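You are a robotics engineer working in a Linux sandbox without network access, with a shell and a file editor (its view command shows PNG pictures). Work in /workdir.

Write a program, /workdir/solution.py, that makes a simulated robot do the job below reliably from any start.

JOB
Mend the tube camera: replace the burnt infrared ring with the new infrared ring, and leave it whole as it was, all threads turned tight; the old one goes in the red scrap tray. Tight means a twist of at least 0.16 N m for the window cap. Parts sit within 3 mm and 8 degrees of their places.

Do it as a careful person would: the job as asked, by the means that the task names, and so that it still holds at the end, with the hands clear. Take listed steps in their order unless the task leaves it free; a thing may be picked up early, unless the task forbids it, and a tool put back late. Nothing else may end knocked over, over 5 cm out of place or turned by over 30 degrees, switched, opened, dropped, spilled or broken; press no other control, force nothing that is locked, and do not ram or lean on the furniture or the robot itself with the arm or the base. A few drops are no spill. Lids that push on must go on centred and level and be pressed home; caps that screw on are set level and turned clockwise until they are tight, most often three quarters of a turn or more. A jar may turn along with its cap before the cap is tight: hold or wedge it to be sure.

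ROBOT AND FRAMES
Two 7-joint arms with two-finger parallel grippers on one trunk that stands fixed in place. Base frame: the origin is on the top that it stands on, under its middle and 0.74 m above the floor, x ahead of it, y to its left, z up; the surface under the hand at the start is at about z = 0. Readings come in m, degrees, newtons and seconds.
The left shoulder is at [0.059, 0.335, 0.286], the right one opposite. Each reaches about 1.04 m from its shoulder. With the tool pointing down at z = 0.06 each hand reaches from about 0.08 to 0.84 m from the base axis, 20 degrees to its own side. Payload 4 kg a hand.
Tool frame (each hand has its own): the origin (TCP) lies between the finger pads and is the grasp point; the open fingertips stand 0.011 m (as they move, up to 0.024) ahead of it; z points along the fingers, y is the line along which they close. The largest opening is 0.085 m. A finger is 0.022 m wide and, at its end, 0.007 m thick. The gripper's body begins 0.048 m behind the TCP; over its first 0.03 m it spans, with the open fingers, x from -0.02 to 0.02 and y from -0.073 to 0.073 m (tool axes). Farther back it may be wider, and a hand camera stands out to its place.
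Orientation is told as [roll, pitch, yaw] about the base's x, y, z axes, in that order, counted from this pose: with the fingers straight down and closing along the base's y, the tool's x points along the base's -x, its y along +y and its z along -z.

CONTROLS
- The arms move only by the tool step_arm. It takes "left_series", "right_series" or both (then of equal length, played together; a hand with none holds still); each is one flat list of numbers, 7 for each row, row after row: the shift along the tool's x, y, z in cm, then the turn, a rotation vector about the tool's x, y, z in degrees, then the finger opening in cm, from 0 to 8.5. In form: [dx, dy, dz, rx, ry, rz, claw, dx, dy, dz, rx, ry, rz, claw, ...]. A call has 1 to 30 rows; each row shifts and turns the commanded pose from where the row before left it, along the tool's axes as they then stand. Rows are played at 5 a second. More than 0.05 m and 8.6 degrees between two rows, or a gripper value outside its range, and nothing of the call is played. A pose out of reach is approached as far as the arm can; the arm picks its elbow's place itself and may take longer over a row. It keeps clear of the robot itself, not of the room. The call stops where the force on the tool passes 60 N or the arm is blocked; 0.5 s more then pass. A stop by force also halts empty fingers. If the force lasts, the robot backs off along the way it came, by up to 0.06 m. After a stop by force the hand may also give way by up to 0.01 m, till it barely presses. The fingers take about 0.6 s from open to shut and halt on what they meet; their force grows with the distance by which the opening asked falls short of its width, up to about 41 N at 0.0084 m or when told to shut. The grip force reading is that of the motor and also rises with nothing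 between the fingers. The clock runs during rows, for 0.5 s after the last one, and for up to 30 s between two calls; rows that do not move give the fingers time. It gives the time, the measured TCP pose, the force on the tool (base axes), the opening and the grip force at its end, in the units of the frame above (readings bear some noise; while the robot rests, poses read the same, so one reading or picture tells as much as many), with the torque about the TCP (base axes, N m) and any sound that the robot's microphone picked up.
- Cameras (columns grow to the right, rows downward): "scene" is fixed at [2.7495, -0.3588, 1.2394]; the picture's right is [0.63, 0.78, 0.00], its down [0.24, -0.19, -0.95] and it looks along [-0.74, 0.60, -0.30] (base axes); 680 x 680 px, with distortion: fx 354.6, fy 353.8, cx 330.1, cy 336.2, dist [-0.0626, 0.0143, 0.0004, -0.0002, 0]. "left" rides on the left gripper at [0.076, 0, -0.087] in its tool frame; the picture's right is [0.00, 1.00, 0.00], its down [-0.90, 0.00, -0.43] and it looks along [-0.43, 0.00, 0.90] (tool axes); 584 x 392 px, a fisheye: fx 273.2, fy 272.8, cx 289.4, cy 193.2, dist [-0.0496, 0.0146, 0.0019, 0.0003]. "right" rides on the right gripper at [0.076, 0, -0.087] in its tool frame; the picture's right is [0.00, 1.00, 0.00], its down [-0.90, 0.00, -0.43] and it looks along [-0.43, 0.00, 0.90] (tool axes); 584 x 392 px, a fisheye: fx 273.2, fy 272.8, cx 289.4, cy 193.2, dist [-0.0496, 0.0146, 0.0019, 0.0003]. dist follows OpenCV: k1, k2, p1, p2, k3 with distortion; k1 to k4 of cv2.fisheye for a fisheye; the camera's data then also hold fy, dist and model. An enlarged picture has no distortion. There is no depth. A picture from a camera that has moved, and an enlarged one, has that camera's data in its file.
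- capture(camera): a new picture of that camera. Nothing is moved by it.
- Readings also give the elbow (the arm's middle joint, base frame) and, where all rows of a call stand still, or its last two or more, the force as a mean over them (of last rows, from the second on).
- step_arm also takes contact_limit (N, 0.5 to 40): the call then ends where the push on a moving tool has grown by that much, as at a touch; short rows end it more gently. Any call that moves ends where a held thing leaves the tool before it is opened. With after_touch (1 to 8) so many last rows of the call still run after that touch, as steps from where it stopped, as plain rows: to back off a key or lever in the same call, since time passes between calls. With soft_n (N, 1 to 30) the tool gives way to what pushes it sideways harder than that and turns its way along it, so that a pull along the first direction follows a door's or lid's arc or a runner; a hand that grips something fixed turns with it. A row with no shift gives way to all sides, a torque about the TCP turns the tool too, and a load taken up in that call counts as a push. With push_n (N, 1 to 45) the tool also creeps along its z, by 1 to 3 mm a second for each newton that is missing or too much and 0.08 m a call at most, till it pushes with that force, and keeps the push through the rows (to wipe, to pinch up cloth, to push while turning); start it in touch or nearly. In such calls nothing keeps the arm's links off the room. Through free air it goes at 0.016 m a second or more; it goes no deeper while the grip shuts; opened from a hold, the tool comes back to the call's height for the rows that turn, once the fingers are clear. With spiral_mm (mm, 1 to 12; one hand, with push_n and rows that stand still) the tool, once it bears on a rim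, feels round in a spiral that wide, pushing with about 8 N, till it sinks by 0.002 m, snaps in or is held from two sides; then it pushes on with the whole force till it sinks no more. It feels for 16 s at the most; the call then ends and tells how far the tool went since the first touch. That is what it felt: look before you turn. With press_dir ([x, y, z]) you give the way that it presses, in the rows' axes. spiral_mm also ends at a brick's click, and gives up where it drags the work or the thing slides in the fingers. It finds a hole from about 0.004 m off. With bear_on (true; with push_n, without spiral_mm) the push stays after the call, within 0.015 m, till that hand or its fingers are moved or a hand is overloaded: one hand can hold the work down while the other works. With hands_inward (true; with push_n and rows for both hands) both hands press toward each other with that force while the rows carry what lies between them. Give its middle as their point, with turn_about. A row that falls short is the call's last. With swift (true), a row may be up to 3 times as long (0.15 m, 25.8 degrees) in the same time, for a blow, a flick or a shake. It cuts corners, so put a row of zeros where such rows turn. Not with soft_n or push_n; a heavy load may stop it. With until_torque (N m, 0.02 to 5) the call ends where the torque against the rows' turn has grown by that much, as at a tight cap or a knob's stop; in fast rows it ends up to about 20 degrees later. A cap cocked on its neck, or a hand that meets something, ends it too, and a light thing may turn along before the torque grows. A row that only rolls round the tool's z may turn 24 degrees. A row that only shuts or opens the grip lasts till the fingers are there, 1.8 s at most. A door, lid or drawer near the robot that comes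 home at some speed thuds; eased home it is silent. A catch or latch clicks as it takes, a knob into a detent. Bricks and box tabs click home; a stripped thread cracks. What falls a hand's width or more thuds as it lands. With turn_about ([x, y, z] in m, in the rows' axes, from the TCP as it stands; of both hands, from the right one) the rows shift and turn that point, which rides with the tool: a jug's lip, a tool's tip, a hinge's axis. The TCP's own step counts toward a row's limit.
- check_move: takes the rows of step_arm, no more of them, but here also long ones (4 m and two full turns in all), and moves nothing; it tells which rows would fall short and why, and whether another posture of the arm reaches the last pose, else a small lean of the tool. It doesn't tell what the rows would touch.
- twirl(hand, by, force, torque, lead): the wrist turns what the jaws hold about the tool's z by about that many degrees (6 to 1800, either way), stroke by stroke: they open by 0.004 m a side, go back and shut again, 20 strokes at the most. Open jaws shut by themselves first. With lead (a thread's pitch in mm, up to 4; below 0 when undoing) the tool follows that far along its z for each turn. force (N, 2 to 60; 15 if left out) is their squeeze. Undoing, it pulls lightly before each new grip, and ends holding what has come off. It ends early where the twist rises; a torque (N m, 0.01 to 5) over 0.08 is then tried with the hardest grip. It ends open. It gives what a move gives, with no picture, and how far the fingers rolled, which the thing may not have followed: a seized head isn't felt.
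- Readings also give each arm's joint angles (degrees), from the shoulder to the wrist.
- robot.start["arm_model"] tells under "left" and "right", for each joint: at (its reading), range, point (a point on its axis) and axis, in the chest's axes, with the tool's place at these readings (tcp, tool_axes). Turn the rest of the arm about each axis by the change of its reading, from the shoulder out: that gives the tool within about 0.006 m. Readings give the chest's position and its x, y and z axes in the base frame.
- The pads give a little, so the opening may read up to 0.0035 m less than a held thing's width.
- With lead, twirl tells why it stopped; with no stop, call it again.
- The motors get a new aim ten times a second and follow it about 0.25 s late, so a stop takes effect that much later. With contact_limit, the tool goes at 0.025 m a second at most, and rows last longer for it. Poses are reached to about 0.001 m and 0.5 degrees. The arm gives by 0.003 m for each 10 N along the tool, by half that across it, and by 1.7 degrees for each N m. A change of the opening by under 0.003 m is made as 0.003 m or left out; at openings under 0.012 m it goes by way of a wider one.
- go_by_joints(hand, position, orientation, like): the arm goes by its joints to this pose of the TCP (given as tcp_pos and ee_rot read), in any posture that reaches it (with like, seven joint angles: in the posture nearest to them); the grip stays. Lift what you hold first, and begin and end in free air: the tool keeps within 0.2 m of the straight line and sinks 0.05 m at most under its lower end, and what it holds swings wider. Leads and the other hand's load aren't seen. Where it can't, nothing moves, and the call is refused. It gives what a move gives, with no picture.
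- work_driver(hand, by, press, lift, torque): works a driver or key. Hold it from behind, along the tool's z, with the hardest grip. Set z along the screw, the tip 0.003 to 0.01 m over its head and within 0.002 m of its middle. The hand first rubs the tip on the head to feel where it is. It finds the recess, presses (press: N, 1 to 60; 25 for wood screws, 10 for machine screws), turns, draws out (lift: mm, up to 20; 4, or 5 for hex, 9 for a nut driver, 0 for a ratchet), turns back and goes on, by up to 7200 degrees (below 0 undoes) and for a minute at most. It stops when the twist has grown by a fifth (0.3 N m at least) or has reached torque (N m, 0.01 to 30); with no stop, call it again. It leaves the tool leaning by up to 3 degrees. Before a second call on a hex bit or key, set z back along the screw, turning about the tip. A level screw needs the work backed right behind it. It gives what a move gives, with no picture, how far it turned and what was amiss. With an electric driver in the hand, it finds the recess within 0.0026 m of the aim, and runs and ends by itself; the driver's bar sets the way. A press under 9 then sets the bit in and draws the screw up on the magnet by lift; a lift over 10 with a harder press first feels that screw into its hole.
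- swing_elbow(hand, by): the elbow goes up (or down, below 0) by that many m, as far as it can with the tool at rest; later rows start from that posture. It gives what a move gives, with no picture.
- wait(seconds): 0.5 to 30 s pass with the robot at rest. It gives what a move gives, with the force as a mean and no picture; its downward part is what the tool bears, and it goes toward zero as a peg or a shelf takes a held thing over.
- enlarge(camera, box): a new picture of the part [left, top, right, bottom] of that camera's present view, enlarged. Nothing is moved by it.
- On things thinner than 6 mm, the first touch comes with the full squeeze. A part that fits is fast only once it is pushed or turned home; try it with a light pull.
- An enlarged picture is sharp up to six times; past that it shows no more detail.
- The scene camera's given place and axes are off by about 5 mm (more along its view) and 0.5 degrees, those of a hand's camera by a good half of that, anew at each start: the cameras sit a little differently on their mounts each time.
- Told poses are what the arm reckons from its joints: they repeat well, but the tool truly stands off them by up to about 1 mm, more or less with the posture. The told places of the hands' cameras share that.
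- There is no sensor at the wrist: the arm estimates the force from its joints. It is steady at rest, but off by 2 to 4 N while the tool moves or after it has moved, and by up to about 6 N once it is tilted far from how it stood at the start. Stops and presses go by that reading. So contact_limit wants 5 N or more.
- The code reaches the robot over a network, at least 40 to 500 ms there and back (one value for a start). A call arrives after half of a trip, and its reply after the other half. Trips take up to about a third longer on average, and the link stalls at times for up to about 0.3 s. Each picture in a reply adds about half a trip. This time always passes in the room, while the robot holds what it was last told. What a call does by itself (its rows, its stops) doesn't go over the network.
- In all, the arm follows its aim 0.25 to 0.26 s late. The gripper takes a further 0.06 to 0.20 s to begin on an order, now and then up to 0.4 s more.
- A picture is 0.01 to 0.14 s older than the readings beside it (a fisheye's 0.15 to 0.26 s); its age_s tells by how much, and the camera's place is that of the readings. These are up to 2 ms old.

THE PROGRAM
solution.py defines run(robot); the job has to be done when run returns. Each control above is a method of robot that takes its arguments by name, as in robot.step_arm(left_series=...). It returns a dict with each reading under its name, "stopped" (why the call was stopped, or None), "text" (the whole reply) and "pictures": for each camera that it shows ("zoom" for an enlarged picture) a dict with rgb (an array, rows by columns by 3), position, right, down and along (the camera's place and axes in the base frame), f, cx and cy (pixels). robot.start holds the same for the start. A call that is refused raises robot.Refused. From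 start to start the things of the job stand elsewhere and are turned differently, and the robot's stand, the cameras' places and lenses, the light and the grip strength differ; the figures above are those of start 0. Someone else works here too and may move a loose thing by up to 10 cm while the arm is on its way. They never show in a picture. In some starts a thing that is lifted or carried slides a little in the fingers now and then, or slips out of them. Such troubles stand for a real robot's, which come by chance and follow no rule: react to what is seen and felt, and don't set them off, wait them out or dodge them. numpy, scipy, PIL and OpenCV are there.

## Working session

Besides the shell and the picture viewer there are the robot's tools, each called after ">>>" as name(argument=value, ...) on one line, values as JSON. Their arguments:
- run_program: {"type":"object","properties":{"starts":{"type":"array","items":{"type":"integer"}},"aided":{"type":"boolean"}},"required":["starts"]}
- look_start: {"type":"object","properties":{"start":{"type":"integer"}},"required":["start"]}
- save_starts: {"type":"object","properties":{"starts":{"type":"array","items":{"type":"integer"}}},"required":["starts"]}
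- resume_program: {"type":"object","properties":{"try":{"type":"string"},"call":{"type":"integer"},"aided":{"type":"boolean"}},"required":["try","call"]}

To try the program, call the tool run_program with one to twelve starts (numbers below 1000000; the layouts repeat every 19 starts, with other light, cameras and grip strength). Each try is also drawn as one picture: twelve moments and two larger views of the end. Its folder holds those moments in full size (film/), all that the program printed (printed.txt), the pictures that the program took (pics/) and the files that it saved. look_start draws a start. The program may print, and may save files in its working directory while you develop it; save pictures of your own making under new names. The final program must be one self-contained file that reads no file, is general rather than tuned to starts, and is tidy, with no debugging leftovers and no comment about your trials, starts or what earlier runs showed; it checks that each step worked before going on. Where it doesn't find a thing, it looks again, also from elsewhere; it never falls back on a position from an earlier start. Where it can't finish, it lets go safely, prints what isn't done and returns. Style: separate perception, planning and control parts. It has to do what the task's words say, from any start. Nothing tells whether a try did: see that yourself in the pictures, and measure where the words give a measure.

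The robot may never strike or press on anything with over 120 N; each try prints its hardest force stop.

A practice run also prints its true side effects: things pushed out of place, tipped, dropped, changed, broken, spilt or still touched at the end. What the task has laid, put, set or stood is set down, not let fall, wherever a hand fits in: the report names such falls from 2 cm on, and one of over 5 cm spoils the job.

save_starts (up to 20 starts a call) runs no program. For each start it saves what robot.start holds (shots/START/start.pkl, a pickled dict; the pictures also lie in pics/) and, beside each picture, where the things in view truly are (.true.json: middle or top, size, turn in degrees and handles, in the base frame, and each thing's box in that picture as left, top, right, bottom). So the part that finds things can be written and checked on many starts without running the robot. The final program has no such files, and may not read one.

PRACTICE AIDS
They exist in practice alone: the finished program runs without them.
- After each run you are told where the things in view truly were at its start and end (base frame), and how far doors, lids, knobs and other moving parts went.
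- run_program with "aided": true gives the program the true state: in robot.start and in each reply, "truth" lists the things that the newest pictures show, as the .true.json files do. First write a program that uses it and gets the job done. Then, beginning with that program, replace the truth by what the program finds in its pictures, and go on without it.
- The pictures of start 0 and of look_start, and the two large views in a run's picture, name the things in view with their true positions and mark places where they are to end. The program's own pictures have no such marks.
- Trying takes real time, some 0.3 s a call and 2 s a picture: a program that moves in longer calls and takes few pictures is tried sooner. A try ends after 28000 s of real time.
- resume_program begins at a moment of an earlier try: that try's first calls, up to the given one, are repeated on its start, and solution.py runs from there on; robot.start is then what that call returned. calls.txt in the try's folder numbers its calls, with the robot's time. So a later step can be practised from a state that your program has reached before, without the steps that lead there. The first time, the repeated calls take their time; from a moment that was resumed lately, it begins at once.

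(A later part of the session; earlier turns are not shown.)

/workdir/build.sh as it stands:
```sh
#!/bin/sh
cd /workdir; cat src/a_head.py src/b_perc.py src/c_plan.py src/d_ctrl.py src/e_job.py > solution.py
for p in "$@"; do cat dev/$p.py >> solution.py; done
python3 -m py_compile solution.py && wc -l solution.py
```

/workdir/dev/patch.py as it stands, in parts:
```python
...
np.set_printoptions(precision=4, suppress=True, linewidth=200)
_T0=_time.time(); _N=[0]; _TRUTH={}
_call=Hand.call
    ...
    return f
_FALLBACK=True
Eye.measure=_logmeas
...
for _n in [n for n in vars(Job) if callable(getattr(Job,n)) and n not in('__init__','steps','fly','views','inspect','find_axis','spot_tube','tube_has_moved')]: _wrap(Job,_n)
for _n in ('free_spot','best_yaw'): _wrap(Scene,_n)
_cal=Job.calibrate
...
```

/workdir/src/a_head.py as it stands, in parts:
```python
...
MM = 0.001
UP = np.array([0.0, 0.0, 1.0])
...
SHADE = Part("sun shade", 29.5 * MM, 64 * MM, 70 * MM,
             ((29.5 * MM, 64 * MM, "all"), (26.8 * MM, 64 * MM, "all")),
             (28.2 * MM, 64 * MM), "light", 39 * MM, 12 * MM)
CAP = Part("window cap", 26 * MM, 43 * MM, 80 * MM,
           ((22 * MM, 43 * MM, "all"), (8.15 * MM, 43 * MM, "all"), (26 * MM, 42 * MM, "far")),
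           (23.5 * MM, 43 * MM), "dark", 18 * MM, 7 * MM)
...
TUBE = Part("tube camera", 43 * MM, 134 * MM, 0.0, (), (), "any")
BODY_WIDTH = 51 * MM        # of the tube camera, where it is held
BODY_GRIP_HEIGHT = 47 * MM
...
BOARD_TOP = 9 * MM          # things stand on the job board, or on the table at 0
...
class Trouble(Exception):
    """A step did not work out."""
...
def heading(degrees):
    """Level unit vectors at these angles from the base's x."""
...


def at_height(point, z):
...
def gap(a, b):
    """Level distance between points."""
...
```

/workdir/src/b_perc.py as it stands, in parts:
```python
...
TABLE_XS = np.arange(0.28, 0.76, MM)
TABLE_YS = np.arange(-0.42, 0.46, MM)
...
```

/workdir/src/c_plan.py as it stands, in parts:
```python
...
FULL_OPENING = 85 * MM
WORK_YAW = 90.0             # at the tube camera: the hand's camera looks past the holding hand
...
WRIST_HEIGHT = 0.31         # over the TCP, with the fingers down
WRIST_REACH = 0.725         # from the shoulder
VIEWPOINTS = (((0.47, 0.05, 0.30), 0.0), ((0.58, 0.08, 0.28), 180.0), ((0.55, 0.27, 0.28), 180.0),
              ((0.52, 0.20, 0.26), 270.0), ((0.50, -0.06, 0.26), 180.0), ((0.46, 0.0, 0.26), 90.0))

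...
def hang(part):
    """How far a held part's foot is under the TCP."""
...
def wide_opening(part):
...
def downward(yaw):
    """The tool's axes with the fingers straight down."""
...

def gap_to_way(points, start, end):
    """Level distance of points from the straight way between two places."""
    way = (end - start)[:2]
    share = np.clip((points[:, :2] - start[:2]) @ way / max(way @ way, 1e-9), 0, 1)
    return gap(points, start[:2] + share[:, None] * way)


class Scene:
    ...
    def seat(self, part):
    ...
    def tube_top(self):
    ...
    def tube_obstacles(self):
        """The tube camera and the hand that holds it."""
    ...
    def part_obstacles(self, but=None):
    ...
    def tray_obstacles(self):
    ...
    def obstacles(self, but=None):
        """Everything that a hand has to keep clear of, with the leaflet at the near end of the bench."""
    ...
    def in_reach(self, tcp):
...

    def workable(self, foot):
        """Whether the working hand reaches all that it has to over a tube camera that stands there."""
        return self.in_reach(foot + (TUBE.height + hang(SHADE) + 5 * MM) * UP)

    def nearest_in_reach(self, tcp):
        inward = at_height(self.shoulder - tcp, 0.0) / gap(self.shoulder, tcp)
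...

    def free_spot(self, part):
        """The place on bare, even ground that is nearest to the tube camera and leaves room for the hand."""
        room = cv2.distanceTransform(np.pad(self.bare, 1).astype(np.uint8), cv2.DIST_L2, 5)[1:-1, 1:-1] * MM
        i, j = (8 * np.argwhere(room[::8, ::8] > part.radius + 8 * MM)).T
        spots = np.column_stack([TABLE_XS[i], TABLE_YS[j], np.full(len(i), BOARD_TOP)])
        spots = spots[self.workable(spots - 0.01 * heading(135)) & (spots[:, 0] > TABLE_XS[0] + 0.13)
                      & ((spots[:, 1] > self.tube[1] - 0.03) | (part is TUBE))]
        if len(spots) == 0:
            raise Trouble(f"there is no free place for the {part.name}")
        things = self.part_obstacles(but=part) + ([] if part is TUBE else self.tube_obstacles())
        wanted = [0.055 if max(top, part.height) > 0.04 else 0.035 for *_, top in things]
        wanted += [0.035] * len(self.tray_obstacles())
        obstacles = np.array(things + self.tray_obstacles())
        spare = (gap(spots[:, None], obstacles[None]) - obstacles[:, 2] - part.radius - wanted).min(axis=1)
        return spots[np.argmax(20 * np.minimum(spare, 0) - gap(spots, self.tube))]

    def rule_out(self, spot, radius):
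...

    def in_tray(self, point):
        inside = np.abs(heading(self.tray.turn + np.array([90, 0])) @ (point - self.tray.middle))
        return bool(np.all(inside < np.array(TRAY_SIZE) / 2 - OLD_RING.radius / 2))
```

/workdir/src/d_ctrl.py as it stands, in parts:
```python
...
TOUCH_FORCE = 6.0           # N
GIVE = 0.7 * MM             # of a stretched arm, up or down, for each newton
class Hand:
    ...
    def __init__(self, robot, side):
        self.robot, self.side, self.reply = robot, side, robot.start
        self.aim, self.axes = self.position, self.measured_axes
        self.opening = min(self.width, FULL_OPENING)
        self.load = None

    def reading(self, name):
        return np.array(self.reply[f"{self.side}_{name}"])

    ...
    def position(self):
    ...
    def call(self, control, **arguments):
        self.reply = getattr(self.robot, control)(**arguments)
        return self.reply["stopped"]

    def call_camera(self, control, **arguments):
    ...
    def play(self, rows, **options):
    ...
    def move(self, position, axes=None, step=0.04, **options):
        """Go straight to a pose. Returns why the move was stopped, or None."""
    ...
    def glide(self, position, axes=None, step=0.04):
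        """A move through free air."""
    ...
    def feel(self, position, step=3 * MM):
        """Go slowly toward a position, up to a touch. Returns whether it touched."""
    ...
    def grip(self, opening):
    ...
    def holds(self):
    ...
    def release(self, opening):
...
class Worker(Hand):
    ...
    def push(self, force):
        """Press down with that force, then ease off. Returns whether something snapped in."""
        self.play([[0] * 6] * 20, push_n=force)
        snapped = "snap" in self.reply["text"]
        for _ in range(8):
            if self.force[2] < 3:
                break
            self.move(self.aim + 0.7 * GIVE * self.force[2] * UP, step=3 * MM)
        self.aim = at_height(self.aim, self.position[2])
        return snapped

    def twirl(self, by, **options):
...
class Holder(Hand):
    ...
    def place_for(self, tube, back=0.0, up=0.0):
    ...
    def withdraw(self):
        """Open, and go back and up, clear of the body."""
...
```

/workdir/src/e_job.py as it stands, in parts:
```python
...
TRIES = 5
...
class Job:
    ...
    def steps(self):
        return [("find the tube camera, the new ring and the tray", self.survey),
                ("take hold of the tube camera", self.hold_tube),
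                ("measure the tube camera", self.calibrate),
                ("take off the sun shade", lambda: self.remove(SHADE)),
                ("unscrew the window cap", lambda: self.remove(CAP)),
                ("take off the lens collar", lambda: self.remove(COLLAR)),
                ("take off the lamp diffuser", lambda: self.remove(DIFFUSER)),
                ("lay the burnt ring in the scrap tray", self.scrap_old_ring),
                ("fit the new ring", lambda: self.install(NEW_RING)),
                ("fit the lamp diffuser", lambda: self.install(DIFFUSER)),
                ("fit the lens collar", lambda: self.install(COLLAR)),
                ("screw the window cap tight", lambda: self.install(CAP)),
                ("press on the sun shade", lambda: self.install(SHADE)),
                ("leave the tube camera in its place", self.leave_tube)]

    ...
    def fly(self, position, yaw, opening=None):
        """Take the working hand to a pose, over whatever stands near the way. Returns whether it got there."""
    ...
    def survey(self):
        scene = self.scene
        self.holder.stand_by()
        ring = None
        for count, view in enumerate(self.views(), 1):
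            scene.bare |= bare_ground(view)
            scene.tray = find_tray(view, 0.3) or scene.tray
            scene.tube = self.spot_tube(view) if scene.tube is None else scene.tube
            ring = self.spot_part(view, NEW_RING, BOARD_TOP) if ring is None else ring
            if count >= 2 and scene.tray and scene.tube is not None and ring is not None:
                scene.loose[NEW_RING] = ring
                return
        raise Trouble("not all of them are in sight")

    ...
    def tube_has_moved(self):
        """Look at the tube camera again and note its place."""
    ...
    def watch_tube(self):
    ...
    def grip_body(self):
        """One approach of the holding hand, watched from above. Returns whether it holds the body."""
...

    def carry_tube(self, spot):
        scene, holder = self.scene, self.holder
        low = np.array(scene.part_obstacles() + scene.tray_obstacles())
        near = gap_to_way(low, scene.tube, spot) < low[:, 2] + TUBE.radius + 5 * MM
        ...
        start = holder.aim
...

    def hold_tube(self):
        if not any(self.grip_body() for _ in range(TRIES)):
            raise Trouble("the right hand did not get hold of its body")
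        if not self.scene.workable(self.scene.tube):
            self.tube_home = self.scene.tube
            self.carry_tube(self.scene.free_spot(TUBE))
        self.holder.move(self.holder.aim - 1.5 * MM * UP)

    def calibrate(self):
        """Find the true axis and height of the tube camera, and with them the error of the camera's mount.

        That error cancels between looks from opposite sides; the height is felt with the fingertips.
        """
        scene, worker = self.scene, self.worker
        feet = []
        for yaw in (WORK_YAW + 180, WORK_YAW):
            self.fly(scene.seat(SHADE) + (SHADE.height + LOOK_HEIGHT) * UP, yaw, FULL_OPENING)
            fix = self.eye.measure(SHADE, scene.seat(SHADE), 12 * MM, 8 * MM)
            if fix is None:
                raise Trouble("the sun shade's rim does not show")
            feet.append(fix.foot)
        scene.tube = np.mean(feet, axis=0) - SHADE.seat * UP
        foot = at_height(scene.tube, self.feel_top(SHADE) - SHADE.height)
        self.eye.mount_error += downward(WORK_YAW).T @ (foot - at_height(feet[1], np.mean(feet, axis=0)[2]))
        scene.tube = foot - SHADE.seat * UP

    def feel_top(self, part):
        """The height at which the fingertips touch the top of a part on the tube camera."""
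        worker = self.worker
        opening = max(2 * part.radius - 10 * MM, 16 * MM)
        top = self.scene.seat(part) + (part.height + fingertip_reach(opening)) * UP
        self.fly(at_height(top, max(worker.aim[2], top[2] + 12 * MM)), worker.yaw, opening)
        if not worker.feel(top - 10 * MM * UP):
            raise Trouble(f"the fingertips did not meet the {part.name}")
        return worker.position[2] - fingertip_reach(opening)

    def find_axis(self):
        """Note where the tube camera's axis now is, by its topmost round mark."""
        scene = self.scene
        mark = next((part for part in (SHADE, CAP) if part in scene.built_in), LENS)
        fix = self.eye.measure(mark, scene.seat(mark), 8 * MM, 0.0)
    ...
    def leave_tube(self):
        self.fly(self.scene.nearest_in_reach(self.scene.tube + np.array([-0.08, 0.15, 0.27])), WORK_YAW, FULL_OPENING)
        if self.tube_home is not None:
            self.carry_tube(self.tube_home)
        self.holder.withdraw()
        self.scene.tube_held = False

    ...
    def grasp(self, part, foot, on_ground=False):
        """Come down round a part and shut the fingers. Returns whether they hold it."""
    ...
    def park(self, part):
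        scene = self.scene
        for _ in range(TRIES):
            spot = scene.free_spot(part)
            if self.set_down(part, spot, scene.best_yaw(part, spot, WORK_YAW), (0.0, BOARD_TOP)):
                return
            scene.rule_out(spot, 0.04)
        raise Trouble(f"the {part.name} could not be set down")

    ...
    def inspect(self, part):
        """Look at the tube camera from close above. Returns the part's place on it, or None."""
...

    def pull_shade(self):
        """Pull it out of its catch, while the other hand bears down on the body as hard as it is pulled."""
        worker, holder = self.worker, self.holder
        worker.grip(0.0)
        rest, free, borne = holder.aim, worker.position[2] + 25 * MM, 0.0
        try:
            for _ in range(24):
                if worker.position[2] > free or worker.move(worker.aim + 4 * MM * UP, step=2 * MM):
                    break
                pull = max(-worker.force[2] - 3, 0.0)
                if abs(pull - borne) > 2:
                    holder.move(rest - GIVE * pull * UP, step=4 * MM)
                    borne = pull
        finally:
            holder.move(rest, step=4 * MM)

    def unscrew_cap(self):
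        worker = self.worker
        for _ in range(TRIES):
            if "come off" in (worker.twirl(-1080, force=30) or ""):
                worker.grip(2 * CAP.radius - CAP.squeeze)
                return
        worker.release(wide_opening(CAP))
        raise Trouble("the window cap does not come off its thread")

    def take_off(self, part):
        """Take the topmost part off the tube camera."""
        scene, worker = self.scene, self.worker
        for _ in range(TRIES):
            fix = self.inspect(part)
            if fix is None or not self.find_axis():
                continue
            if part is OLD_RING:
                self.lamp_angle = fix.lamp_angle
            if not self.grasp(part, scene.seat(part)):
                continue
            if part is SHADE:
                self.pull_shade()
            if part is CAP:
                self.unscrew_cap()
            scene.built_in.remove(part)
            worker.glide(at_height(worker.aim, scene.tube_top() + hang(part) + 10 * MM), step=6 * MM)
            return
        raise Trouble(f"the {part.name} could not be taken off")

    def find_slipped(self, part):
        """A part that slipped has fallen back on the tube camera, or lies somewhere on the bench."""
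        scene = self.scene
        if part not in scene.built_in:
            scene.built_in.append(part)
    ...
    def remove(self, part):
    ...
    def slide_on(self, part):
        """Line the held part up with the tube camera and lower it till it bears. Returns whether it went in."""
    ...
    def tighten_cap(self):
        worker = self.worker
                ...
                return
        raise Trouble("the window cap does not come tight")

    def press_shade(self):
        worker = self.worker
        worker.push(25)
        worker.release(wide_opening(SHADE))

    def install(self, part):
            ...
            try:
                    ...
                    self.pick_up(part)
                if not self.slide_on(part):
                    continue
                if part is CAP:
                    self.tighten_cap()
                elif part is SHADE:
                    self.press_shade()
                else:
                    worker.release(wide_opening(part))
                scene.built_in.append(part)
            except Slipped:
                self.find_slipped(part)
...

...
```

View /workdir/pics/layouts.png

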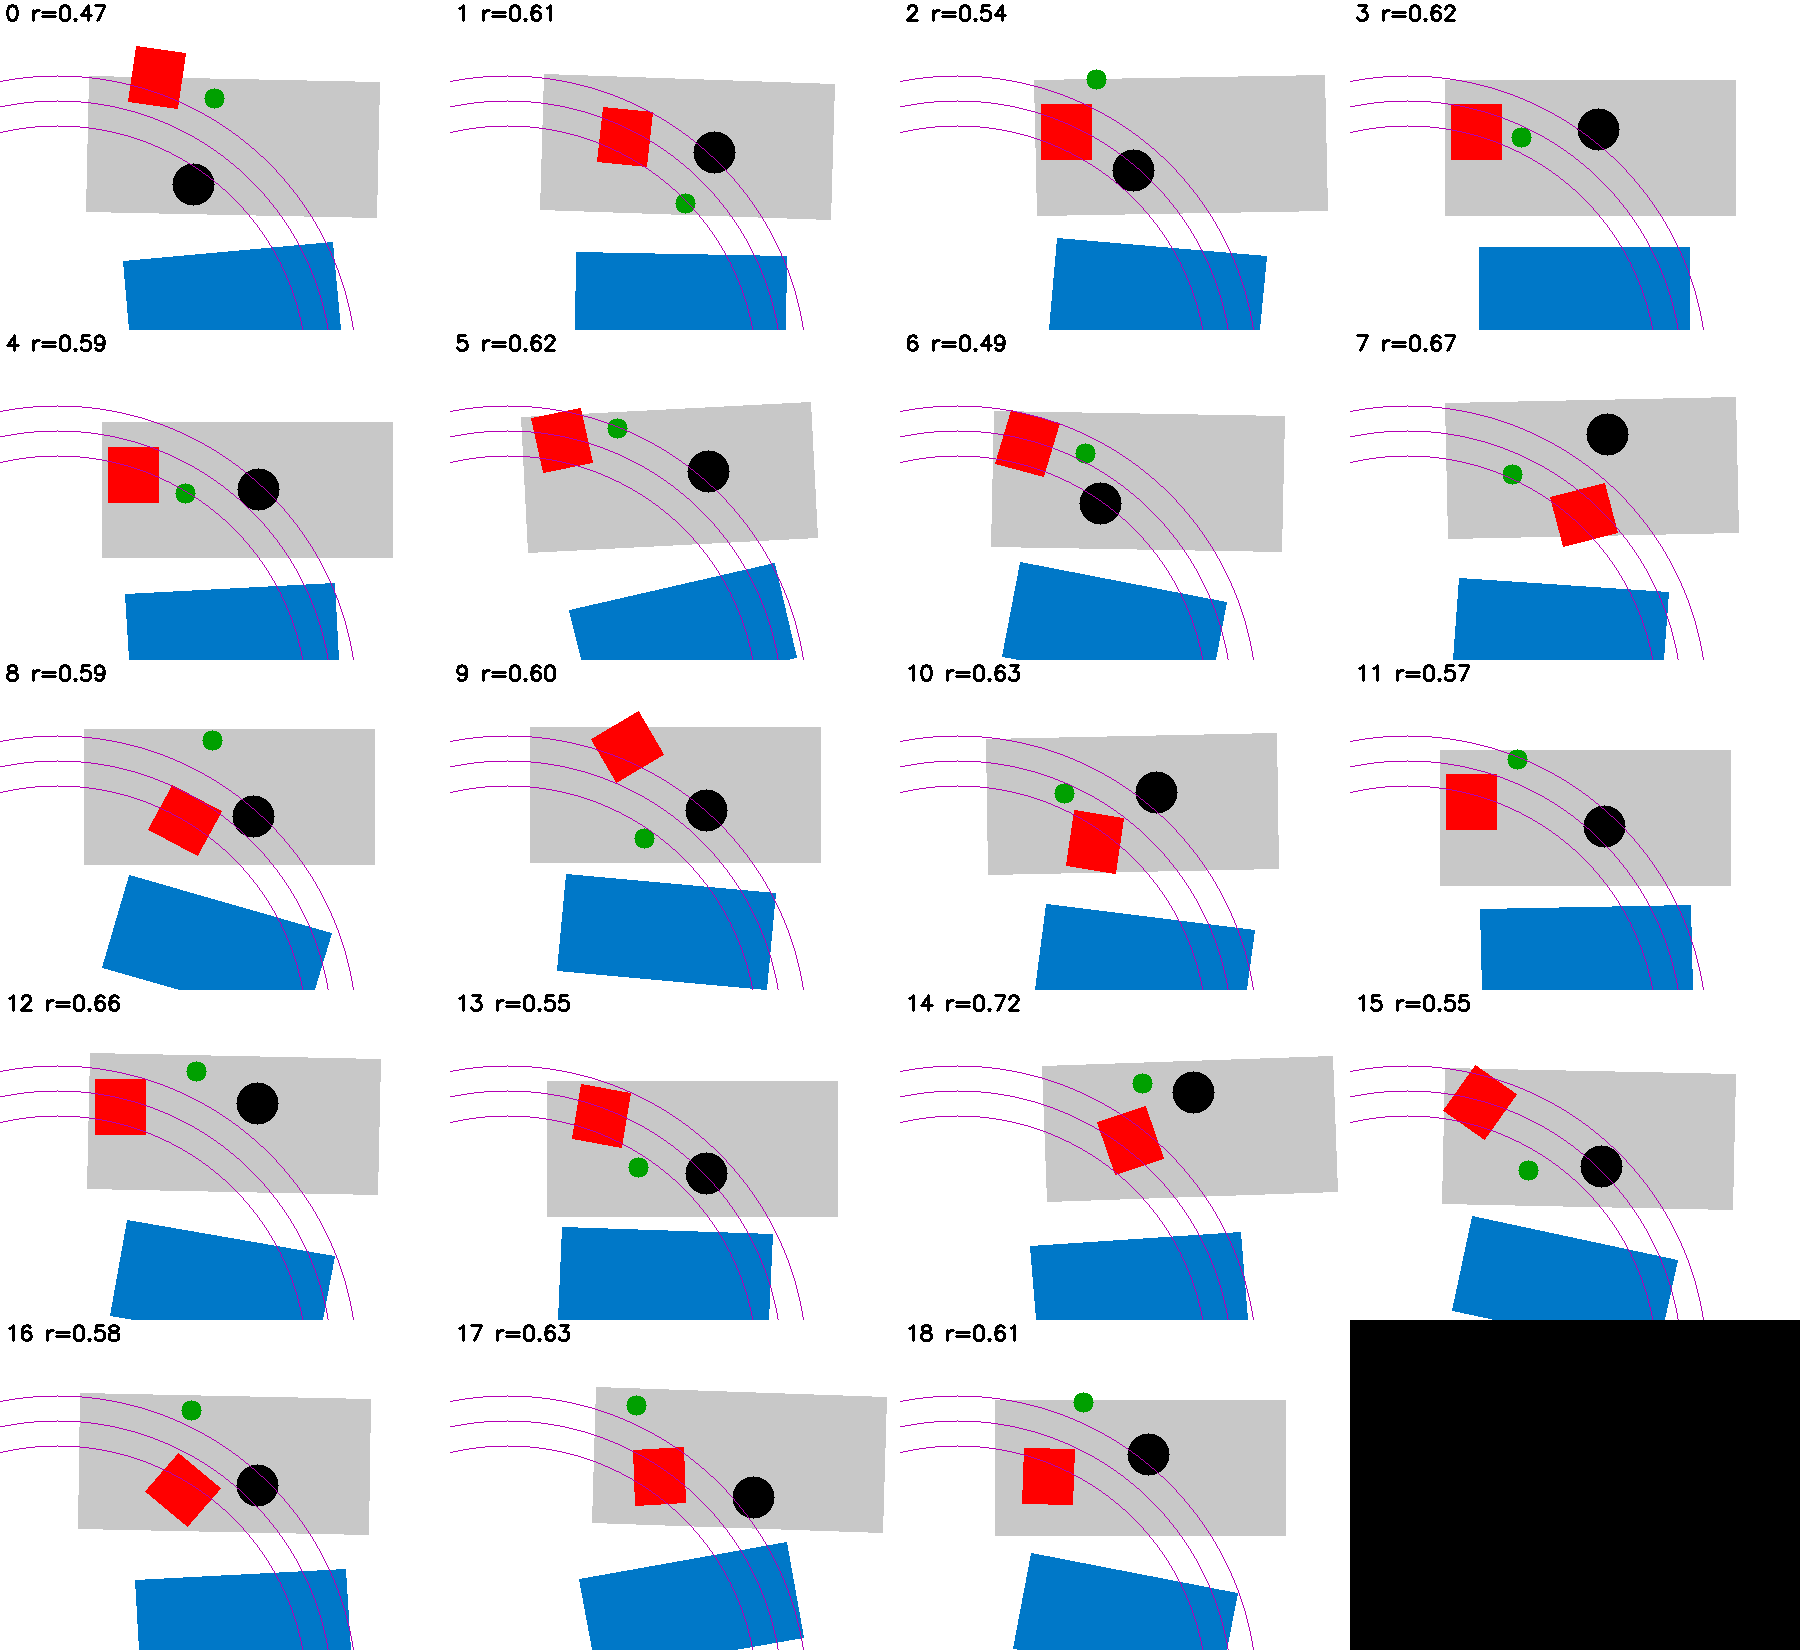

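```bash
cd /workdir && for s in 12 5 4; do echo "== $s"; awk '/> pull_shade/,/> park/' runs/015_start$s/printed.txt | cut -c1-170 | head -30; done
```

```text
== 12
> pull_shade 
   #47 T157 t69 l step n3  p[ 0.5841 -0.0643  0.1374] r[-0.1 -0.1 90.2] F[-0.7  3.   1.9] Tz-0.04 w58.5 g43.5 j7 54  
   #48 T162 t70 l step n3  p[ 0.5842 -0.0641  0.138 ] r[ 0.  -0.2 90.2] F[ 0.1  2.7 -6.6] Tz-0.14 w58.5 g43.4 j7 54  
   #49 T165 t71 r step n1  p[ 0.5852 -0.0716  0.0569] r[ -0.3  82.2 -90.4] F[-5.7 -3.   3.8] Tz-0.68 w51.5 g43.3 j7 139  
   #50 T169 t72 l step n3  p[ 0.584  -0.0641  0.1385] r[-0.1 -0.4 90.2] F[  1.1   1.  -12.9] Tz-0.08 w58.5 g43.7 j7 54  
   #51 T173 t74 r step n2  p[ 0.5852 -0.071   0.0567] r[ -0.2  82.3 -90.3] F[-6.  -3.6 10.6] Tz-0.60 w51.5 g43.9 j7 139  
   #52 T178 t75 l step n3  p[ 0.5837 -0.064   0.1377] r[-0.1 -0.5 90.3] F[  2.6   1.8 -12.3] Tz-0.06 w58.5 g43.6 j7 54  
   #53 T183 t76 l step n3  p[ 0.5835 -0.0638  0.1377] r[-0.1 -0.5 90.2] F[  3.2   1.3 -12.2] Tz-0.09 w58.5 g43.6 j7 54  
   #54 T187 t77 l step n3  p[ 0.5831 -0.0634  0.1378] r[ 0.1 -0.6 90.2] F[  4.   -0.3 -14.3] Tz-0.07 w58.5 g43.8 j7 54  
   #55 T192 t78 l step n3  p[ 0.5829 -0.0633  0.1379] r[ 0.2 -0.8 90.3] F[  4.9  -0.7 -15.1] Tz0.02 w58.5 g44.0 j7 54  
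   #56 T196 t79 r step n1  p[ 0.5841 -0.0701  0.0569] r[ -1.2  82.6 -91.1] F[-7.6 -1.1 12.9] Tz-0.58 w51.5 g43.6 j7 139  
   #57 T201 t80 l step n3  p[ 0.5827 -0.0631  0.1379] r[ 0.3 -0.9 90.3] F[  6.1  -1.2 -15.3] Tz0.06 w58.5 g43.6 j7 54  
   #58 T208 t82 l step n3  p[ 0.5826 -0.0636  0.1379] r[ 0.3 -0.9 90.3] F[2.9 0.7 1.6] Tz-0.18 w58.5 g44.5 j7 54 STOP stopped in row 3 (left hand): the arm was blocked; t
   #59 T213 t83 r step n3  p[ 0.5839 -0.0708  0.0617] r[ -0.3  82.2 -90.2] F[ -3.4  -2.2 -16.2] Tz-0.66 w51.5 g43.7 j7 139  
   #60 T223 t86 l step n11  p[ 0.5805 -0.0613  0.1546] r[ 1.7 -2.8 90.4] F[ 1.8  2.7 -3.9] Tz0.04 w58.5 g43.9 j7 53 STOP stopped in row 11 (left hand): the arm was blocke
< take_off RAISED Trouble the left hand fell short of its goal (stopped in row 11 (left hand): the arm was blocked; the commanded pose is now the measured one)
< remove RAISED Trouble the left hand fell short of its goal (stopped in row 11 (left hand): the arm was blocked; the commanded pose is now the measured one)
Could not take off the sun shade: the left hand fell short of its goal (stopped in row 11 (left hand): the arm was blocked; the commanded pose is now the measured one).
Not done: take off the sun shade.
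> let_go 
> park sun shade
== 5
> pull_shade 
   #45 T163 t73 l step n3  p[ 0.5312 -0.0663  0.1375] r[-0.2 -0.1 90.1] F[ 1.6  1.1 -2. ] Tz0.15 w58.3 g42.6 j7 44  
   #46 T168 t75 l step n3  p[ 0.5309 -0.0661  0.1376] r[-0.2 -0.2 90.1] F[ 0.7  0.6 -8.9] Tz0.17 w58.3 g43.0 j7 44  
   #47 T173 t76 r step n2  p[ 0.5312 -0.0707  0.0569] r[  0.9  82.  -88.8] F[-0.9 -1.3  4.6] Tz0.16 w51.3 g43.0 j7 147  
   #48 T178 t77 l step n3  p[ 0.531  -0.0655  0.138 ] r[-0.1 -0.4 90.2] F[  0.6   1.8 -17.6] Tz0.16 w58.3 g42.9 j7 43  
   #49 T183 t78 r step n3  p[ 0.5318 -0.0696  0.0565] r[  1.3  82.6 -88.4] F[-2.9 -5.6 24. ] Tz0.41 w51.3 g42.5 j7 147  
   #50 T189 t80 l step n3  p[ 0.531  -0.0648  0.1374] r[-0.2 -0.4 90.3] F[  2.4   2.2 -23.3] Tz0.21 w58.3 g42.5 j7 43  
   #51 T193 t81 r step n1  p[ 0.5317 -0.0693  0.0562] r[  2.7  83.1 -87. ] F[-4.1 -6.4 30.4] Tz0.02 w51.3 g42.5 j7 148  
   #52 T198 t82 l step n3  p[ 0.5319 -0.0662  0.156 ] r[-0.4  0.2 89.8] F[-0.8  4.9 -1.7] Tz0.09 w58.3 g43.0 j7 44  ['heard: pop']
   #53 T205 t84 r step n4  p[ 0.5315 -0.0691  0.0557] r[  3.   82.8 -86.9] F[-0.1  0.3  4.2] Tz0.17 w51.3 g42.6 j7 148  
   #54 T210 t85 l step n3  p[ 0.5316 -0.0665  0.1593] r[-0.2  0.2 89.9] F[-1.4  3.3 -2. ] Tz0.04 w58.3 g43.0 j7 44  
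   #55 T215 t86 l step n3  p[ 0.5311 -0.0665  0.161 ] r[-0.2  0.3 89.8] F[-0.2  0.  -1.6] Tz0.01 w58.3 g42.7 j7 44  
   #56 T220 t88 l step n3  p[ 0.531  -0.0668  0.1645] r[-0.1  0.3 89.8] F[ 0.4 -0.3 -2.6] Tz0.11 w58.3 g43.0 j7 44  
   #57 T224 t88 r step n1  p[ 0.5316 -0.0698  0.0557] r[  3.   82.2 -86.5] F[0.1 0.8 4.3] Tz0.15 w51.3 g41.6 j7 147  
   #58 T232 t90 l step n6  p[ 0.5306 -0.0662  0.1994] r[-0.1  0.3 89.8] F[-0.1  0.5 -1.8] Tz0.02 w58.3 g42.1 j7 45  
> park sun shade
== 4
> pull_shade 
   #45 T170 t73 l step n3  p[ 0.4872 -0.0662  0.1378] r[ 0.1 -0.1 90. ] F[-1.8 -0.3  0.7] Tz0.05 w58.3 g40.5 j7 37  
   #46 T176 t74 l step n3  p[ 0.4869 -0.0656  0.1385] r[ 0.1 -0.1 90.1] F[ 0.3  0.2 -7.8] Tz0.12 w58.3 g40.6 j7 36  
   #47 T179 t75 r step n1  p[ 0.488  -0.0721  0.0559] r[ -0.4  82.1 -90.5] F[-1.4 -2.1  9.3] Tz-0.47 w51.3 g41.5 j7 156  
   #48 T188 t77 l step n3  p[ 0.4876 -0.0654  0.145 ] r[ 0.  0. 90.] F[ 0.3 -0.1  0.3] Tz-0.02 w58.3 g40.7 j7 37  ['heard: pop']
   #49 T192 t78 r step n1  p[ 0.4883 -0.0724  0.0559] r[ -0.3  82.2 -90.4] F[-2.1 -2.8  3.4] Tz-0.48 w51.3 g41.2 j7 156  
   #50 T200 t80 l step n3  p[ 0.4873 -0.066   0.1496] r[ 0.  -0.1 90. ] F[ 0.5  0.3 -1.5] Tz-0.08 w58.3 g40.6 j7 37  
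   #51 T206 t81 l step n3  p[ 0.4878 -0.0662  0.1534] r[ 0.  0. 90.] F[ 0.8  0.5 -1.1] Tz0.07 w58.3 g40.7 j7 37  
   #52 T212 t82 l step n3  p[ 0.4877 -0.0662  0.158 ] r[ 0.  0. 90.] F[ 0.7  1.4 -1.9] Tz-0.08 w58.3 g40.5 j7 37  
   #53 T217 t84 l step n3  p[ 0.4874 -0.0664  0.1619] r[ 0.  0. 90.] F[ 1.3 -0.1 -1.2] Tz0.06 w58.3 g41.1 j7 37  
   #54 T222 t85 l step n3  p[ 0.488  -0.0666  0.165 ] r[ 0.  0. 90.] F[0.1 1.2 0. ] Tz-0.05 w58.3 g40.8 j7 37  
   #55 T225 t86 r step n1  p[ 0.4884 -0.0728  0.056 ] r[ -0.2  82.1 -90.4] F[-2.1 -3.8  2.3] Tz-0.49 w51.3 g41.0 j7 156  
   #56 T232 t88 l step n6  p[ 0.4873 -0.0669  0.2   ] r[ 0.  0. 90.] F[ 0.5  0.  -0.3] Tz-0.01 w58.3 g40.9 j7 38  
> park sun shade
```

```bash
cd /workdir && awk '/> install sun/,0' runs/014_start3/printed.txt | cut -c1-200 | head -70; awk '/> tighten_cap/,/> install sun/' runs/014_start3/printed.txt | cut -c1-400
```

```text
> install sun shade
> pick_up sun shade
> best_yaw sun shade [0.455  0.0364 0.0099] 90.0
< best_yaw 90.0
   #239 t559 l step n4  p[0.4547 0.0364 0.1616] r[-0.3  0.1 90. ] F[ 0.  -0.7  0.8] Tz-0.04 w75.2 g0.1 j7 44  
   #240 t562 l step n9 {'contact_limit': 6.0} p[0.4552 0.0364 0.1195] r[-0.1 -0.1 90. ] F[-0.4 -0.7 -0.1] Tz0.12 w75.2 g0.1 j7 43  
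  #242 MEAS sun shade guess [0.455  0.0364 0.0099] -> [0.4554 0.038  0.0089] lean [0. 0.] sup 0.98 lamp 0.0 true [0.455 0.038 0.009] yaw 36.0 tilt 0 ERR [ 0.4  0.  -0.1]
> grasp sun shade [0.4554 0.038  0.0089]
   #243 t564 l step n1  p[0.4555 0.038  0.1199] r[-0.1 -0.1 90. ] F[-0.1 -0.9 -0.6] Tz0.05 w75.2 g0.0 j7 43  
   #244 t568 l step n18 {'contact_limit': 6.0} p[0.4552 0.0381 0.0673] r[-0.1 -0.1 90. ] F[ 1.1 -1.7  0.3] Tz0.17 w75.2 g0.1 j7 42  
   #245 t570 l step n3  p[0.4552 0.0381 0.0673] r[-0.1 -0.1 90. ] F[ 1.2 -1.7  0.5] Tz0.14 w58.2 g40.8 j7 42  
< grasp True
   #246 t571 l step n2  p[0.4555 0.0379 0.0829] r[-0.1  0.  90. ] F[-0.7 -0.8  0.1] Tz-0.01 w58.2 g40.5 j7 42  
> slide_on sun shade
   #247 t572 l step n4  p[0.4561 0.0386 0.2073] r[-0.1 -0.1 90. ] F[-1.  -0.5 -0.2] Tz-0.06 w58.2 g40.2 j7 45  
   #248 t574 l step n3  p[0.553  0.0079 0.2071] r[ 0.2 -0.1 90. ] F[-0.4  1.7 -1. ] Tz-0.07 w58.2 g40.6 j7 50  
  #250 MEAS window cap guess [ 0.5531 -0.0516  0.0888] -> [ 0.5538 -0.052   0.0888] lean [0. 0.] sup 1.00 lamp 0.0 true [ 0.554 -0.051  0.089] yaw -135.0 tilt 0 ERR [-0.2 -1.  -0.2]
  #252 MEAS sun shade guess [0.5531 0.008  0.1491] -> [0.5531 0.0082 0.1485] lean [0. 0.] sup 0.89 lamp 0.0 true [0.553 0.008 0.148] yaw 36.0 tilt 0 ERR [0.1 0.2 0.5]
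   #253 t578 l step n2  p[ 0.5542 -0.0514  0.2071] r[ 0.2 -0.2 90.1] F[-0.5  0.  -0.6] Tz-0.02 w58.2 g40.2 j7 46  
   #254 t584 l step n24 {'contact_limit': 6.0} p[ 0.5537 -0.0522  0.1384] r[ 0.1 -0.1 90. ] F[-1.3  0.1  4.1] Tz0.16 w58.2 g40.8 j7 45  
< slide_on True
> press_shade 
   #255 t587 l step n15 {'push_n': 25} p[ 0.5538 -0.0521  0.137 ] r[ 0.   0.  90.1] F[-7.2  5.6 24.6] Tz0.10 w58.2 g40.6 j7 45  ['heard: snap']
   #256 t588 l step n3  p[ 0.5536 -0.0519  0.1371] r[ 0.  0. 90.] F[-4.6  3.3 15.2] Tz0.15 w58.2 g40.6 j7 45  
   #257 t590 l step n3  p[ 0.5532 -0.0521  0.1272] r[ 0.  0. 90.] F[ 0.6 -0.7 -2.1] Tz0.06 w75.2 g0.0 j7 45  
   #258 t591 l step n2  p[ 0.5529 -0.0516  0.1824] r[ 0.  0. 90.] F[-0.1 -0.5 -0.8] Tz0.02 w75.2 g0.2 j7 46  
   #259 t592 l step n1  p[ 0.5545 -0.0527  0.1879] r[ 0.  0. 90.] F[-0.6 -0.2 -2.1] Tz-0.03 w75.2 g0.1 j7 46  
  #261 MEAS sun shade guess [ 0.5538 -0.052   0.0788] -> [ 0.5536 -0.0518  0.079 ] lean [0. 0.] sup 0.98 lamp 0.0 true [ 0.554 -0.052  0.079] yaw 36.0 tilt 0 ERR [-0.4  0.2 -0. ]
> leave_tube 
   #262 t594 l step n3  p[ 0.5544 -0.0522  0.2788] r[ 0.  0. 90.] F[-0.1 -1.2  1.1] Tz0.10 w75.2 g0.1 j7 48  
   #263 t597 l step n5  p[0.4747 0.097  0.2782] r[ 0.  0. 90.] F[ 0.  -0.4  0.5] Tz0.04 w85.1 g0.1 j7 54  
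   #264 t598 r step n3  p[ 0.5535 -0.0555  0.0534] r[ -0.6  82.6 -90.4] F[3.5 1.3 0. ] Tz0.61 w85.1 g0.0 j7 133  
   #265 t600 r step n6  p[ 0.5539 -0.1358  0.0578] r[ -0.6  82.5 -90.5] F[2.2 0.5 0.1] Tz0.33 w85.1 g0.1 j7 131  
   #266 t602 r step n3  p[ 0.5546 -0.1963  0.1479] r[ -0.5  82.4 -90.4] F[2.9 0.6 0. ] Tz0.60 w85.1 g0.0 j7 124  
The tube camera is mended and the burnt ring lies in the scrap tray.
REAL 2098 s, calls 266
> tighten_cap 
   #232 t515 l twir n0 {'by': 1500, 'lead': 1.5, 'force': 20, 'torque': 0.28} p[ 0.5531 -0.0518  0.1292] r[  0.4  -0.7 -40.6] F[ 0.  -0.4  0.9] Tz-0.07 w64.6 g0.1 j7 162  ['fingers rolled: 850.0']
   #233 t552 l twir n0 {'by': 1500, 'lead': 1.5, 'force': 20, 'torque': 0.28} p[ 0.553  -0.0514  0.1295] r[ -0.3   0.6 145.6] F[-0.7 -0.5 -0.5] Tz0.00 w65.3 g0.1 j7 -5 STOP the twist at the wrist rose to the torque asked for ['fingers rolled: 218.0']
   #234 t553 l step n3  p[ 0.553  -0.0515  0.1295] r[ -0.3   0.6 145.6] F[-0.6 -0.2 -0.5] Tz-0.02 w67.8 g0.0 j7 -5  
   #235 t554 l step n2  p[ 0.5526 -0.0514  0.1773] r[ -0.2   0.6 145.6] F[-1.2 -0.8  0.1] Tz-0.01 w67.8 g0.1 j7 -5  
   #236 t556 l step n7  p[ 0.5529 -0.0518  0.1777] r[-0.1 -0.1 89.9] F[ 0.4 -1.4 -0.6] Tz-0.03 w67.8 g0.0 j7 46  
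  #238 MEAS window cap guess [ 0.5531 -0.0516  0.0888] -> [ 0.5534 -0.0514  0.089 ] lean [0. 0.] sup 1.00 lamp 0.0 true [ 0.554 -0.051  0.089] yaw -135.0 tilt 0 ERR [-0.6 -0.4 -0. ]
> install sun shade
```

```bash
cd /workdir && cp -r src src_v1 && python3 - <<'E'
import re
def sub(path, old, new):
    s=open(path).read(); assert s.count(old)==1, (path, s.count(old), old[:60]); open(path,'w').write(s.replace(old,new))
P='src/c_plan.py'
sub(P,'''WRIST_REACH = 0.725         # from the shoulder
''','''WRIST_REACH = 0.725         # from the shoulder
PULL_REACHES = (0.635, 0.59, 0.55)      # from the shoulder: the nearer, the harder the arm can pull
''')
sub(P,'''    def workable(self, foot):
        """Whether the working hand reaches all that it has to over a tube camera that stands there."""
        return self.in_reach(foot + (TUBE.height + hang(SHADE) + 5 * MM) * UP)

''','')
s=open(P).read()
a=s.index('    def free_spot(self, part):'); b=s.index('    def in_tray(self, point):')
s=s[:a]+'''    def pulling_axes(self):
        """The tool's axes for pulling at the shade: leaning back spares the shoulder of a stretched arm."""
        x, y, _ = self.tube - self.shoulder
        lean = Rotation.from_euler("y", np.interp(np.hypot(x, y), (0.52, 0.62), (0.0, 30.0)), degrees=True)
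        return downward(np.degrees(np.arctan2(y, x)) + 180) @ lean.as_matrix()

    def mark(self, spot, radius, bare):
        x, y = np.meshgrid(TABLE_XS, TABLE_YS, indexing="ij")
        self.bare[np.hypot(x - spot[0], y - spot[1]) < radius] = bare

    def bare_spots(self, part, reach):
        """Places on bare, even ground that are wide enough for a part and within that reach of the shoulder."""
        room = cv2.distanceTransform(np.pad(self.bare, 1).astype(np.uint8), cv2.DIST_L2, 5)[1:-1, 1:-1] * MM
        i, j = (8 * np.argwhere(room[::8, ::8] > part.radius + 8 * MM)).T
        spots = np.column_stack([TABLE_XS[i], TABLE_YS[j], np.full(len(i), BOARD_TOP)])
        spots = spots[(gap(spots, self.shoulder) <= reach) & (spots[:, 0] > TABLE_XS[0] + 0.13)]
        if len(spots) == 0:
            raise Trouble(f"there is no free place for the {part.name}")
        return spots

    def parking_spot(self, part):
        """The nearest place for a part that leaves room for the hand, away from the holding arm."""
        spots = self.bare_spots(part, PARKING_REACH)
        things, rim = self.part_obstacles(but=part) + self.tube_obstacles(), self.tray_obstacles()
        wanted = [0.055 if max(top, part.height) > 0.04 else 0.035 for *_, top in things] + [0.035] * len(rim)
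        spare = np.minimum(spare_room(spots, part.radius + np.array(wanted), np.array(things + rim)),
                           spots[:, 1] - self.tube[1] + 0.03)
        return spots[np.argmax(20 * np.minimum(spare, 0) - gap(spots, self.tube))]

    def tube_spot(self, reach):
        """The nearest place within that reach to which the tube camera and the holding hand have a clear way."""
        spots = self.bare_spots(TUBE, reach)
        low = np.array(self.part_obstacles() + self.tray_obstacles())
        spare = [spare_room(spots, TUBE.radius + 0.035, low)]
        for share in (0.33, 0.67, 1.0):
            way = self.tube + share * (spots - self.tube)
            spare += [spare_room(way - back * heading(90), radius, low)
                      for back, radius in ((0.0, TUBE.radius + 0.01), (0.05, 0.07), (0.12, 0.06), (0.2, 0.06))]
        return spots[np.argmax(20 * np.minimum(np.min(spare, axis=0), 0) - gap(spots, self.tube))]

'''+s[b:]
open(P,'w').write(s)
sub(P,'''def gap_to_way(points, start, end):''','''def spare_room(places, radius, obstacles):
    """For each place: the least level gap between a circle round it and the obstacles."""
    return (gap(places[:, None], obstacles[None]) - obstacles[:, 2] - radius).min(axis=1)


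def gap_to_way(points, start, end):''')
sub(P,'''PULL_REACHES = (''','''PARKING_REACH = 0.675
PULL_REACHES = (''')

P='src/d_ctrl.py'
sub(P,'''        self.load = None

    def reading''','''        self.load = None
        self.snaps = 0          # that were heard during its calls

    def reading''')
sub(P,'''        self.reply = getattr(self.robot, control)(**arguments)
        return self.reply["stopped"]''','''        self.reply = getattr(self.robot, control)(**arguments)
        self.snaps += any("heard" in line and "snap" in line for line in self.reply["text"].splitlines())
        return self.reply["stopped"]''')
sub(P,'''        """Press down with that force, then ease off. Returns whether something snapped in."""
        self.play([[0] * 6] * 20, push_n=force)
        snapped = "snap" in self.reply["text"]
''','''        """Press down with that force, then ease off."""
        self.play([[0] * 6] * 20, push_n=force)
''')
sub(P,'''        self.aim = at_height(self.aim, self.position[2])
        return snapped
''','''        self.aim = at_height(self.aim, self.position[2])
''')

P='src/e_job.py'
s=open(P).read()
a=s.index('    def carry_tube(self, spot):'); b=s.index('    def calibrate(self):')
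s=s[:a]+'''    def hold_tube(self):
        if not any(self.grip_body() for _ in range(TRIES)):
            raise Trouble("the right hand did not get hold of its body")

    def skim_tube(self, spot):
        """Carry the tube camera low over the bench, stand it down, and let it settle in a new grip."""
        scene, holder = self.scene, self.holder
        low = np.array(scene.part_obstacles() + scene.tray_obstacles())
        near = gap_to_way(low, scene.tube, spot) < low[:, 2] + TUBE.radius + 5 * MM
        lift = np.max(low[near, 3], initial=BOARD_TOP) + 8 * MM - scene.tube[2]
        start, holder.load = holder.position, TUBE
        holder.move(start + lift * UP, step=4 * MM)
        holder.move(start + at_height(spot - scene.tube, lift), step=0.012, contact_limit=2 * TOUCH_FORCE)
        holder.feel(at_height(holder.aim, BODY_GRIP_HEIGHT - 5 * MM))
        scene.tube = at_height(scene.tube + holder.position - start, BOARD_TOP)
        holder.release(BODY_WIDTH + 12 * MM)
        holder.move(holder.place_for(scene.tube))
        holder.grip(0.0)

    def carry_tube(self, spot):
        scene = self.scene
        for _ in range(TRIES):
            self.watch_tube()
            try:
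                self.skim_tube(spot)
                self.watch_tube()
                moved = self.tube_has_moved()
            except Slipped:
                moved = True
            if moved or not self.holder.holds():
                self.holder.withdraw()
                scene.tube_held = False
                self.hold_tube()
            if gap(scene.tube, spot) < 12 * MM:
                return
        raise Trouble("the tube camera could not be carried")

    def bring_within(self, reach):
        """Bring the tube camera that near to the working arm's shoulder. Returns whether it had to be moved."""
        scene = self.scene
        if gap(scene.tube, scene.shoulder) <= reach:
            return False
        self.tube_home = scene.tube if self.tube_home is None else self.tube_home
        scene.mark(scene.tube, TUBE.radius + 12 * MM, True)
        self.carry_tube(scene.tube_spot(reach - 15 * MM))
        return True

'''+s[b:]
a=s.index('    def pull_shade(self):'); b=s.index('    def unscrew_cap(self):')
s=s[:a]+'''    def pull_shade(self):
        """Pull at the shade while the other hand bears down on the body. Returns whether it came loose."""
        scene, worker, holder = self.scene, self.worker, self.holder
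        self.inspect(SHADE)
        self.find_axis()
        worker.glide(worker.aim, scene.pulling_axes())
        if not self.grasp(SHADE, scene.seat(SHADE)):
            return False
        start, rest, idle, loose = worker.position, holder.aim, worker.force[2], False
        try:
            for _ in range(7):
                stopped = worker.move(worker.aim + 4 * MM * UP, step=2 * MM)
                pull = idle - worker.force[2]
                loose = pull < 8 and worker.position[2] > start[2] + 7 * MM
                if loose or stopped:
                    break
                holder.move(rest - GIVE * max(pull - 3, 0.0) * UP, step=4 * MM)
            if loose:
                worker.feel(at_height(worker.aim, start[2] + 3 * MM))
            else:
                worker.move(at_height(worker.aim, worker.position[2]), step=4 * MM)
        finally:
            holder.move(rest, step=4 * MM)
        worker.release(wide_opening(SHADE))
        return loose

    def loosen_shade(self):
        """Get the shade out of its catch and leave it loose on the tube camera."""
        for reach in PULL_REACHES:
            if self.bring_within(reach):
                self.calibrate()
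            if self.pull_shade():
                return
        raise Trouble("it does not come out of its catch")

'''+s[b:]
open(P,'w').write(s)
sub(P,'''                ("measure the tube camera", self.calibrate),''','''                ("bring the tube camera within reach", lambda: self.bring_within(PULL_REACHES[0])),
                ("measure the tube camera", self.calibrate),''')
sub(P,'''        scene, worker = self.scene, self.worker
        feet = []
''','''        scene = self.scene
        self.holder.move(self.holder.aim - 1.5 * MM * UP)
        feet = []
''')
sub(P,'''        for _ in range(TRIES):
            fix = self.inspect(part)
            if fix is None or not self.find_axis():''','''        for _ in range(TRIES):
            if part is SHADE:
                self.loosen_shade()
            fix = self.inspect(part)
            if fix is None or not self.find_axis():''')
sub(P,'''            if part is SHADE:
                self.pull_shade()
            if part is CAP:
                self.unscrew_cap()
            scene.built_in.remove(part)
            worker.glide(at_height(worker.aim, scene.tube_top() + hang(part) + 10 * MM), step=6 * MM)
            return
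''','''            if part is CAP:
                self.unscrew_cap()
            start = worker.aim
            scene.built_in.remove(part)
            if not worker.move(at_height(start, scene.tube_top() + hang(part) + 10 * MM), step=5 * MM,
                               contact_limit=2 * TOUCH_FORCE):
                return
            scene.built_in.append(part)
            worker.feel(start)
            worker.release(wide_opening(part))
''')
sub(P,'''            spot = scene.free_spot(part)
''','''            spot = scene.parking_spot(part)
''')
sub(P,'scene.rule_out(spot, 0.04)','scene.mark(spot, 0.04, False)')
sub(P,'''        self.fly(self.scene.nearest_in_reach(self.scene.tube + np.array([-0.08, 0.15, 0.27])), WORK_YAW, FULL_OPENING)
        if self.tube_home is not None:
            self.carry_tube(self.tube_home)
''','''        if self.tube_home is not None:
            self.carry_tube(self.tube_home)
        self.fly(self.scene.nearest_in_reach(self.scene.tube + np.array([-0.08, 0.15, 0.27])), WORK_YAW, FULL_OPENING)
''')
sub(P,'''    def press_shade(self):
        worker = self.worker
        worker.push(25)
        worker.release(wide_opening(SHADE))
''','''    def press_shade(self, snaps):
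        """Press on its rim with the fingertips, harder and harder, till more than so many snaps were heard."""
        self.feel_top(SHADE)
        for force in (25, 35, 45):
            self.worker.push(force)
            if self.worker.snaps > snaps:
                return
        raise Trouble("the sun shade does not snap into its catch")
''')
sub(P,'''                if not self.slide_on(part):
                    continue
                if part is CAP:
                    self.tighten_cap()
                elif part is SHADE:
                    self.press_shade()
                else:
                    worker.release(wide_opening(part))
                scene.built_in.append(part)
''','''                snaps = worker.snaps
                if not self.slide_on(part):
                    continue
                if part is CAP:
                    self.tighten_cap()
                worker.release(wide_opening(part))
                scene.built_in.append(part)
                if part is SHADE:
                    self.press_shade(snaps)
''')
sub(P,'''                worker.release(wide_opening(CAP))
                return
        raise Trouble("the window cap does not come tight")''','''                return
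        raise Trouble("the window cap does not come tight")''')

P='dev/patch.py'
sub(P,"_T0=_time.time();","_LOG=open('log.txt','w',buffering=1); _print=print\ndef print(*a):\n    _print(*a,file=_LOG)\n    if a and str(a[0]).startswith(('Could','Not done','The ','REAL')): _print(*a)\n_T0=_time.time();")
sub(P,"_FALLBACK=True","_FALLBACK=False")
sub(P,"('free_spot','best_yaw')","('parking_spot','tube_spot','best_yaw')")
E
cat > dev/short.py <<'E'
_steps=Job.steps
Job.steps=lambda self: _steps(self)[:5]+_steps(self)[-2:]
E
./build.sh patch short; ls runs/015_start7/pics | head -20; cat dev/vw.py
```

```text
1307 solution.py
000_left.json
000_left.png
000_right.json
000_right.png
000_scene.json
000_scene.png
005_left.json
005_left.png
007_zoom.json
007_zoom.png
009_zoom.json
009_zoom.png
011_zoom.json
011_zoom.png
016_left.json
016_left.png
020_zoom.json
020_zoom.png
024_zoom.json
024_zoom.png
import numpy as np, cv2, json
def load(path):
    d=json.load(open(path.replace('.png','.json'))); d['rgb']=cv2.imread(path)[:,:,::-1].copy(); return d
def project(p,P):
    A=np.array([p['right'],p['down'],p['along']]); q=(P-np.array(p['position']))@A.T
    x,y,z=q[...,0],q[...,1],q[...,2]
    if p.get('model')=='fisheye':
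        r=np.hypot(x,y)+1e-12; t=np.arctan2(r,z); k=p['dist']; s=t*(1+k[0]*t**2+k[1]*t**4+k[2]*t**6+k[3]*t**8)/r
    else: s=1/z
    return p['cx']+p['f']*x*s, p['cy']+p.get('fy',p['f'])*y*s
def plan(p,x0,x1,y0,y1,z,res):
    X,Y=np.meshgrid(np.arange(x0,x1,res),np.arange(y0,y1,res),indexing='ij')
    u,v=project(p,np.dstack([X,Y,np.full_like(X,z)]))
    return cv2.remap(p['rgb'],u.astype('f4'),v.astype('f4'),cv2.INTER_LINEAR)
```

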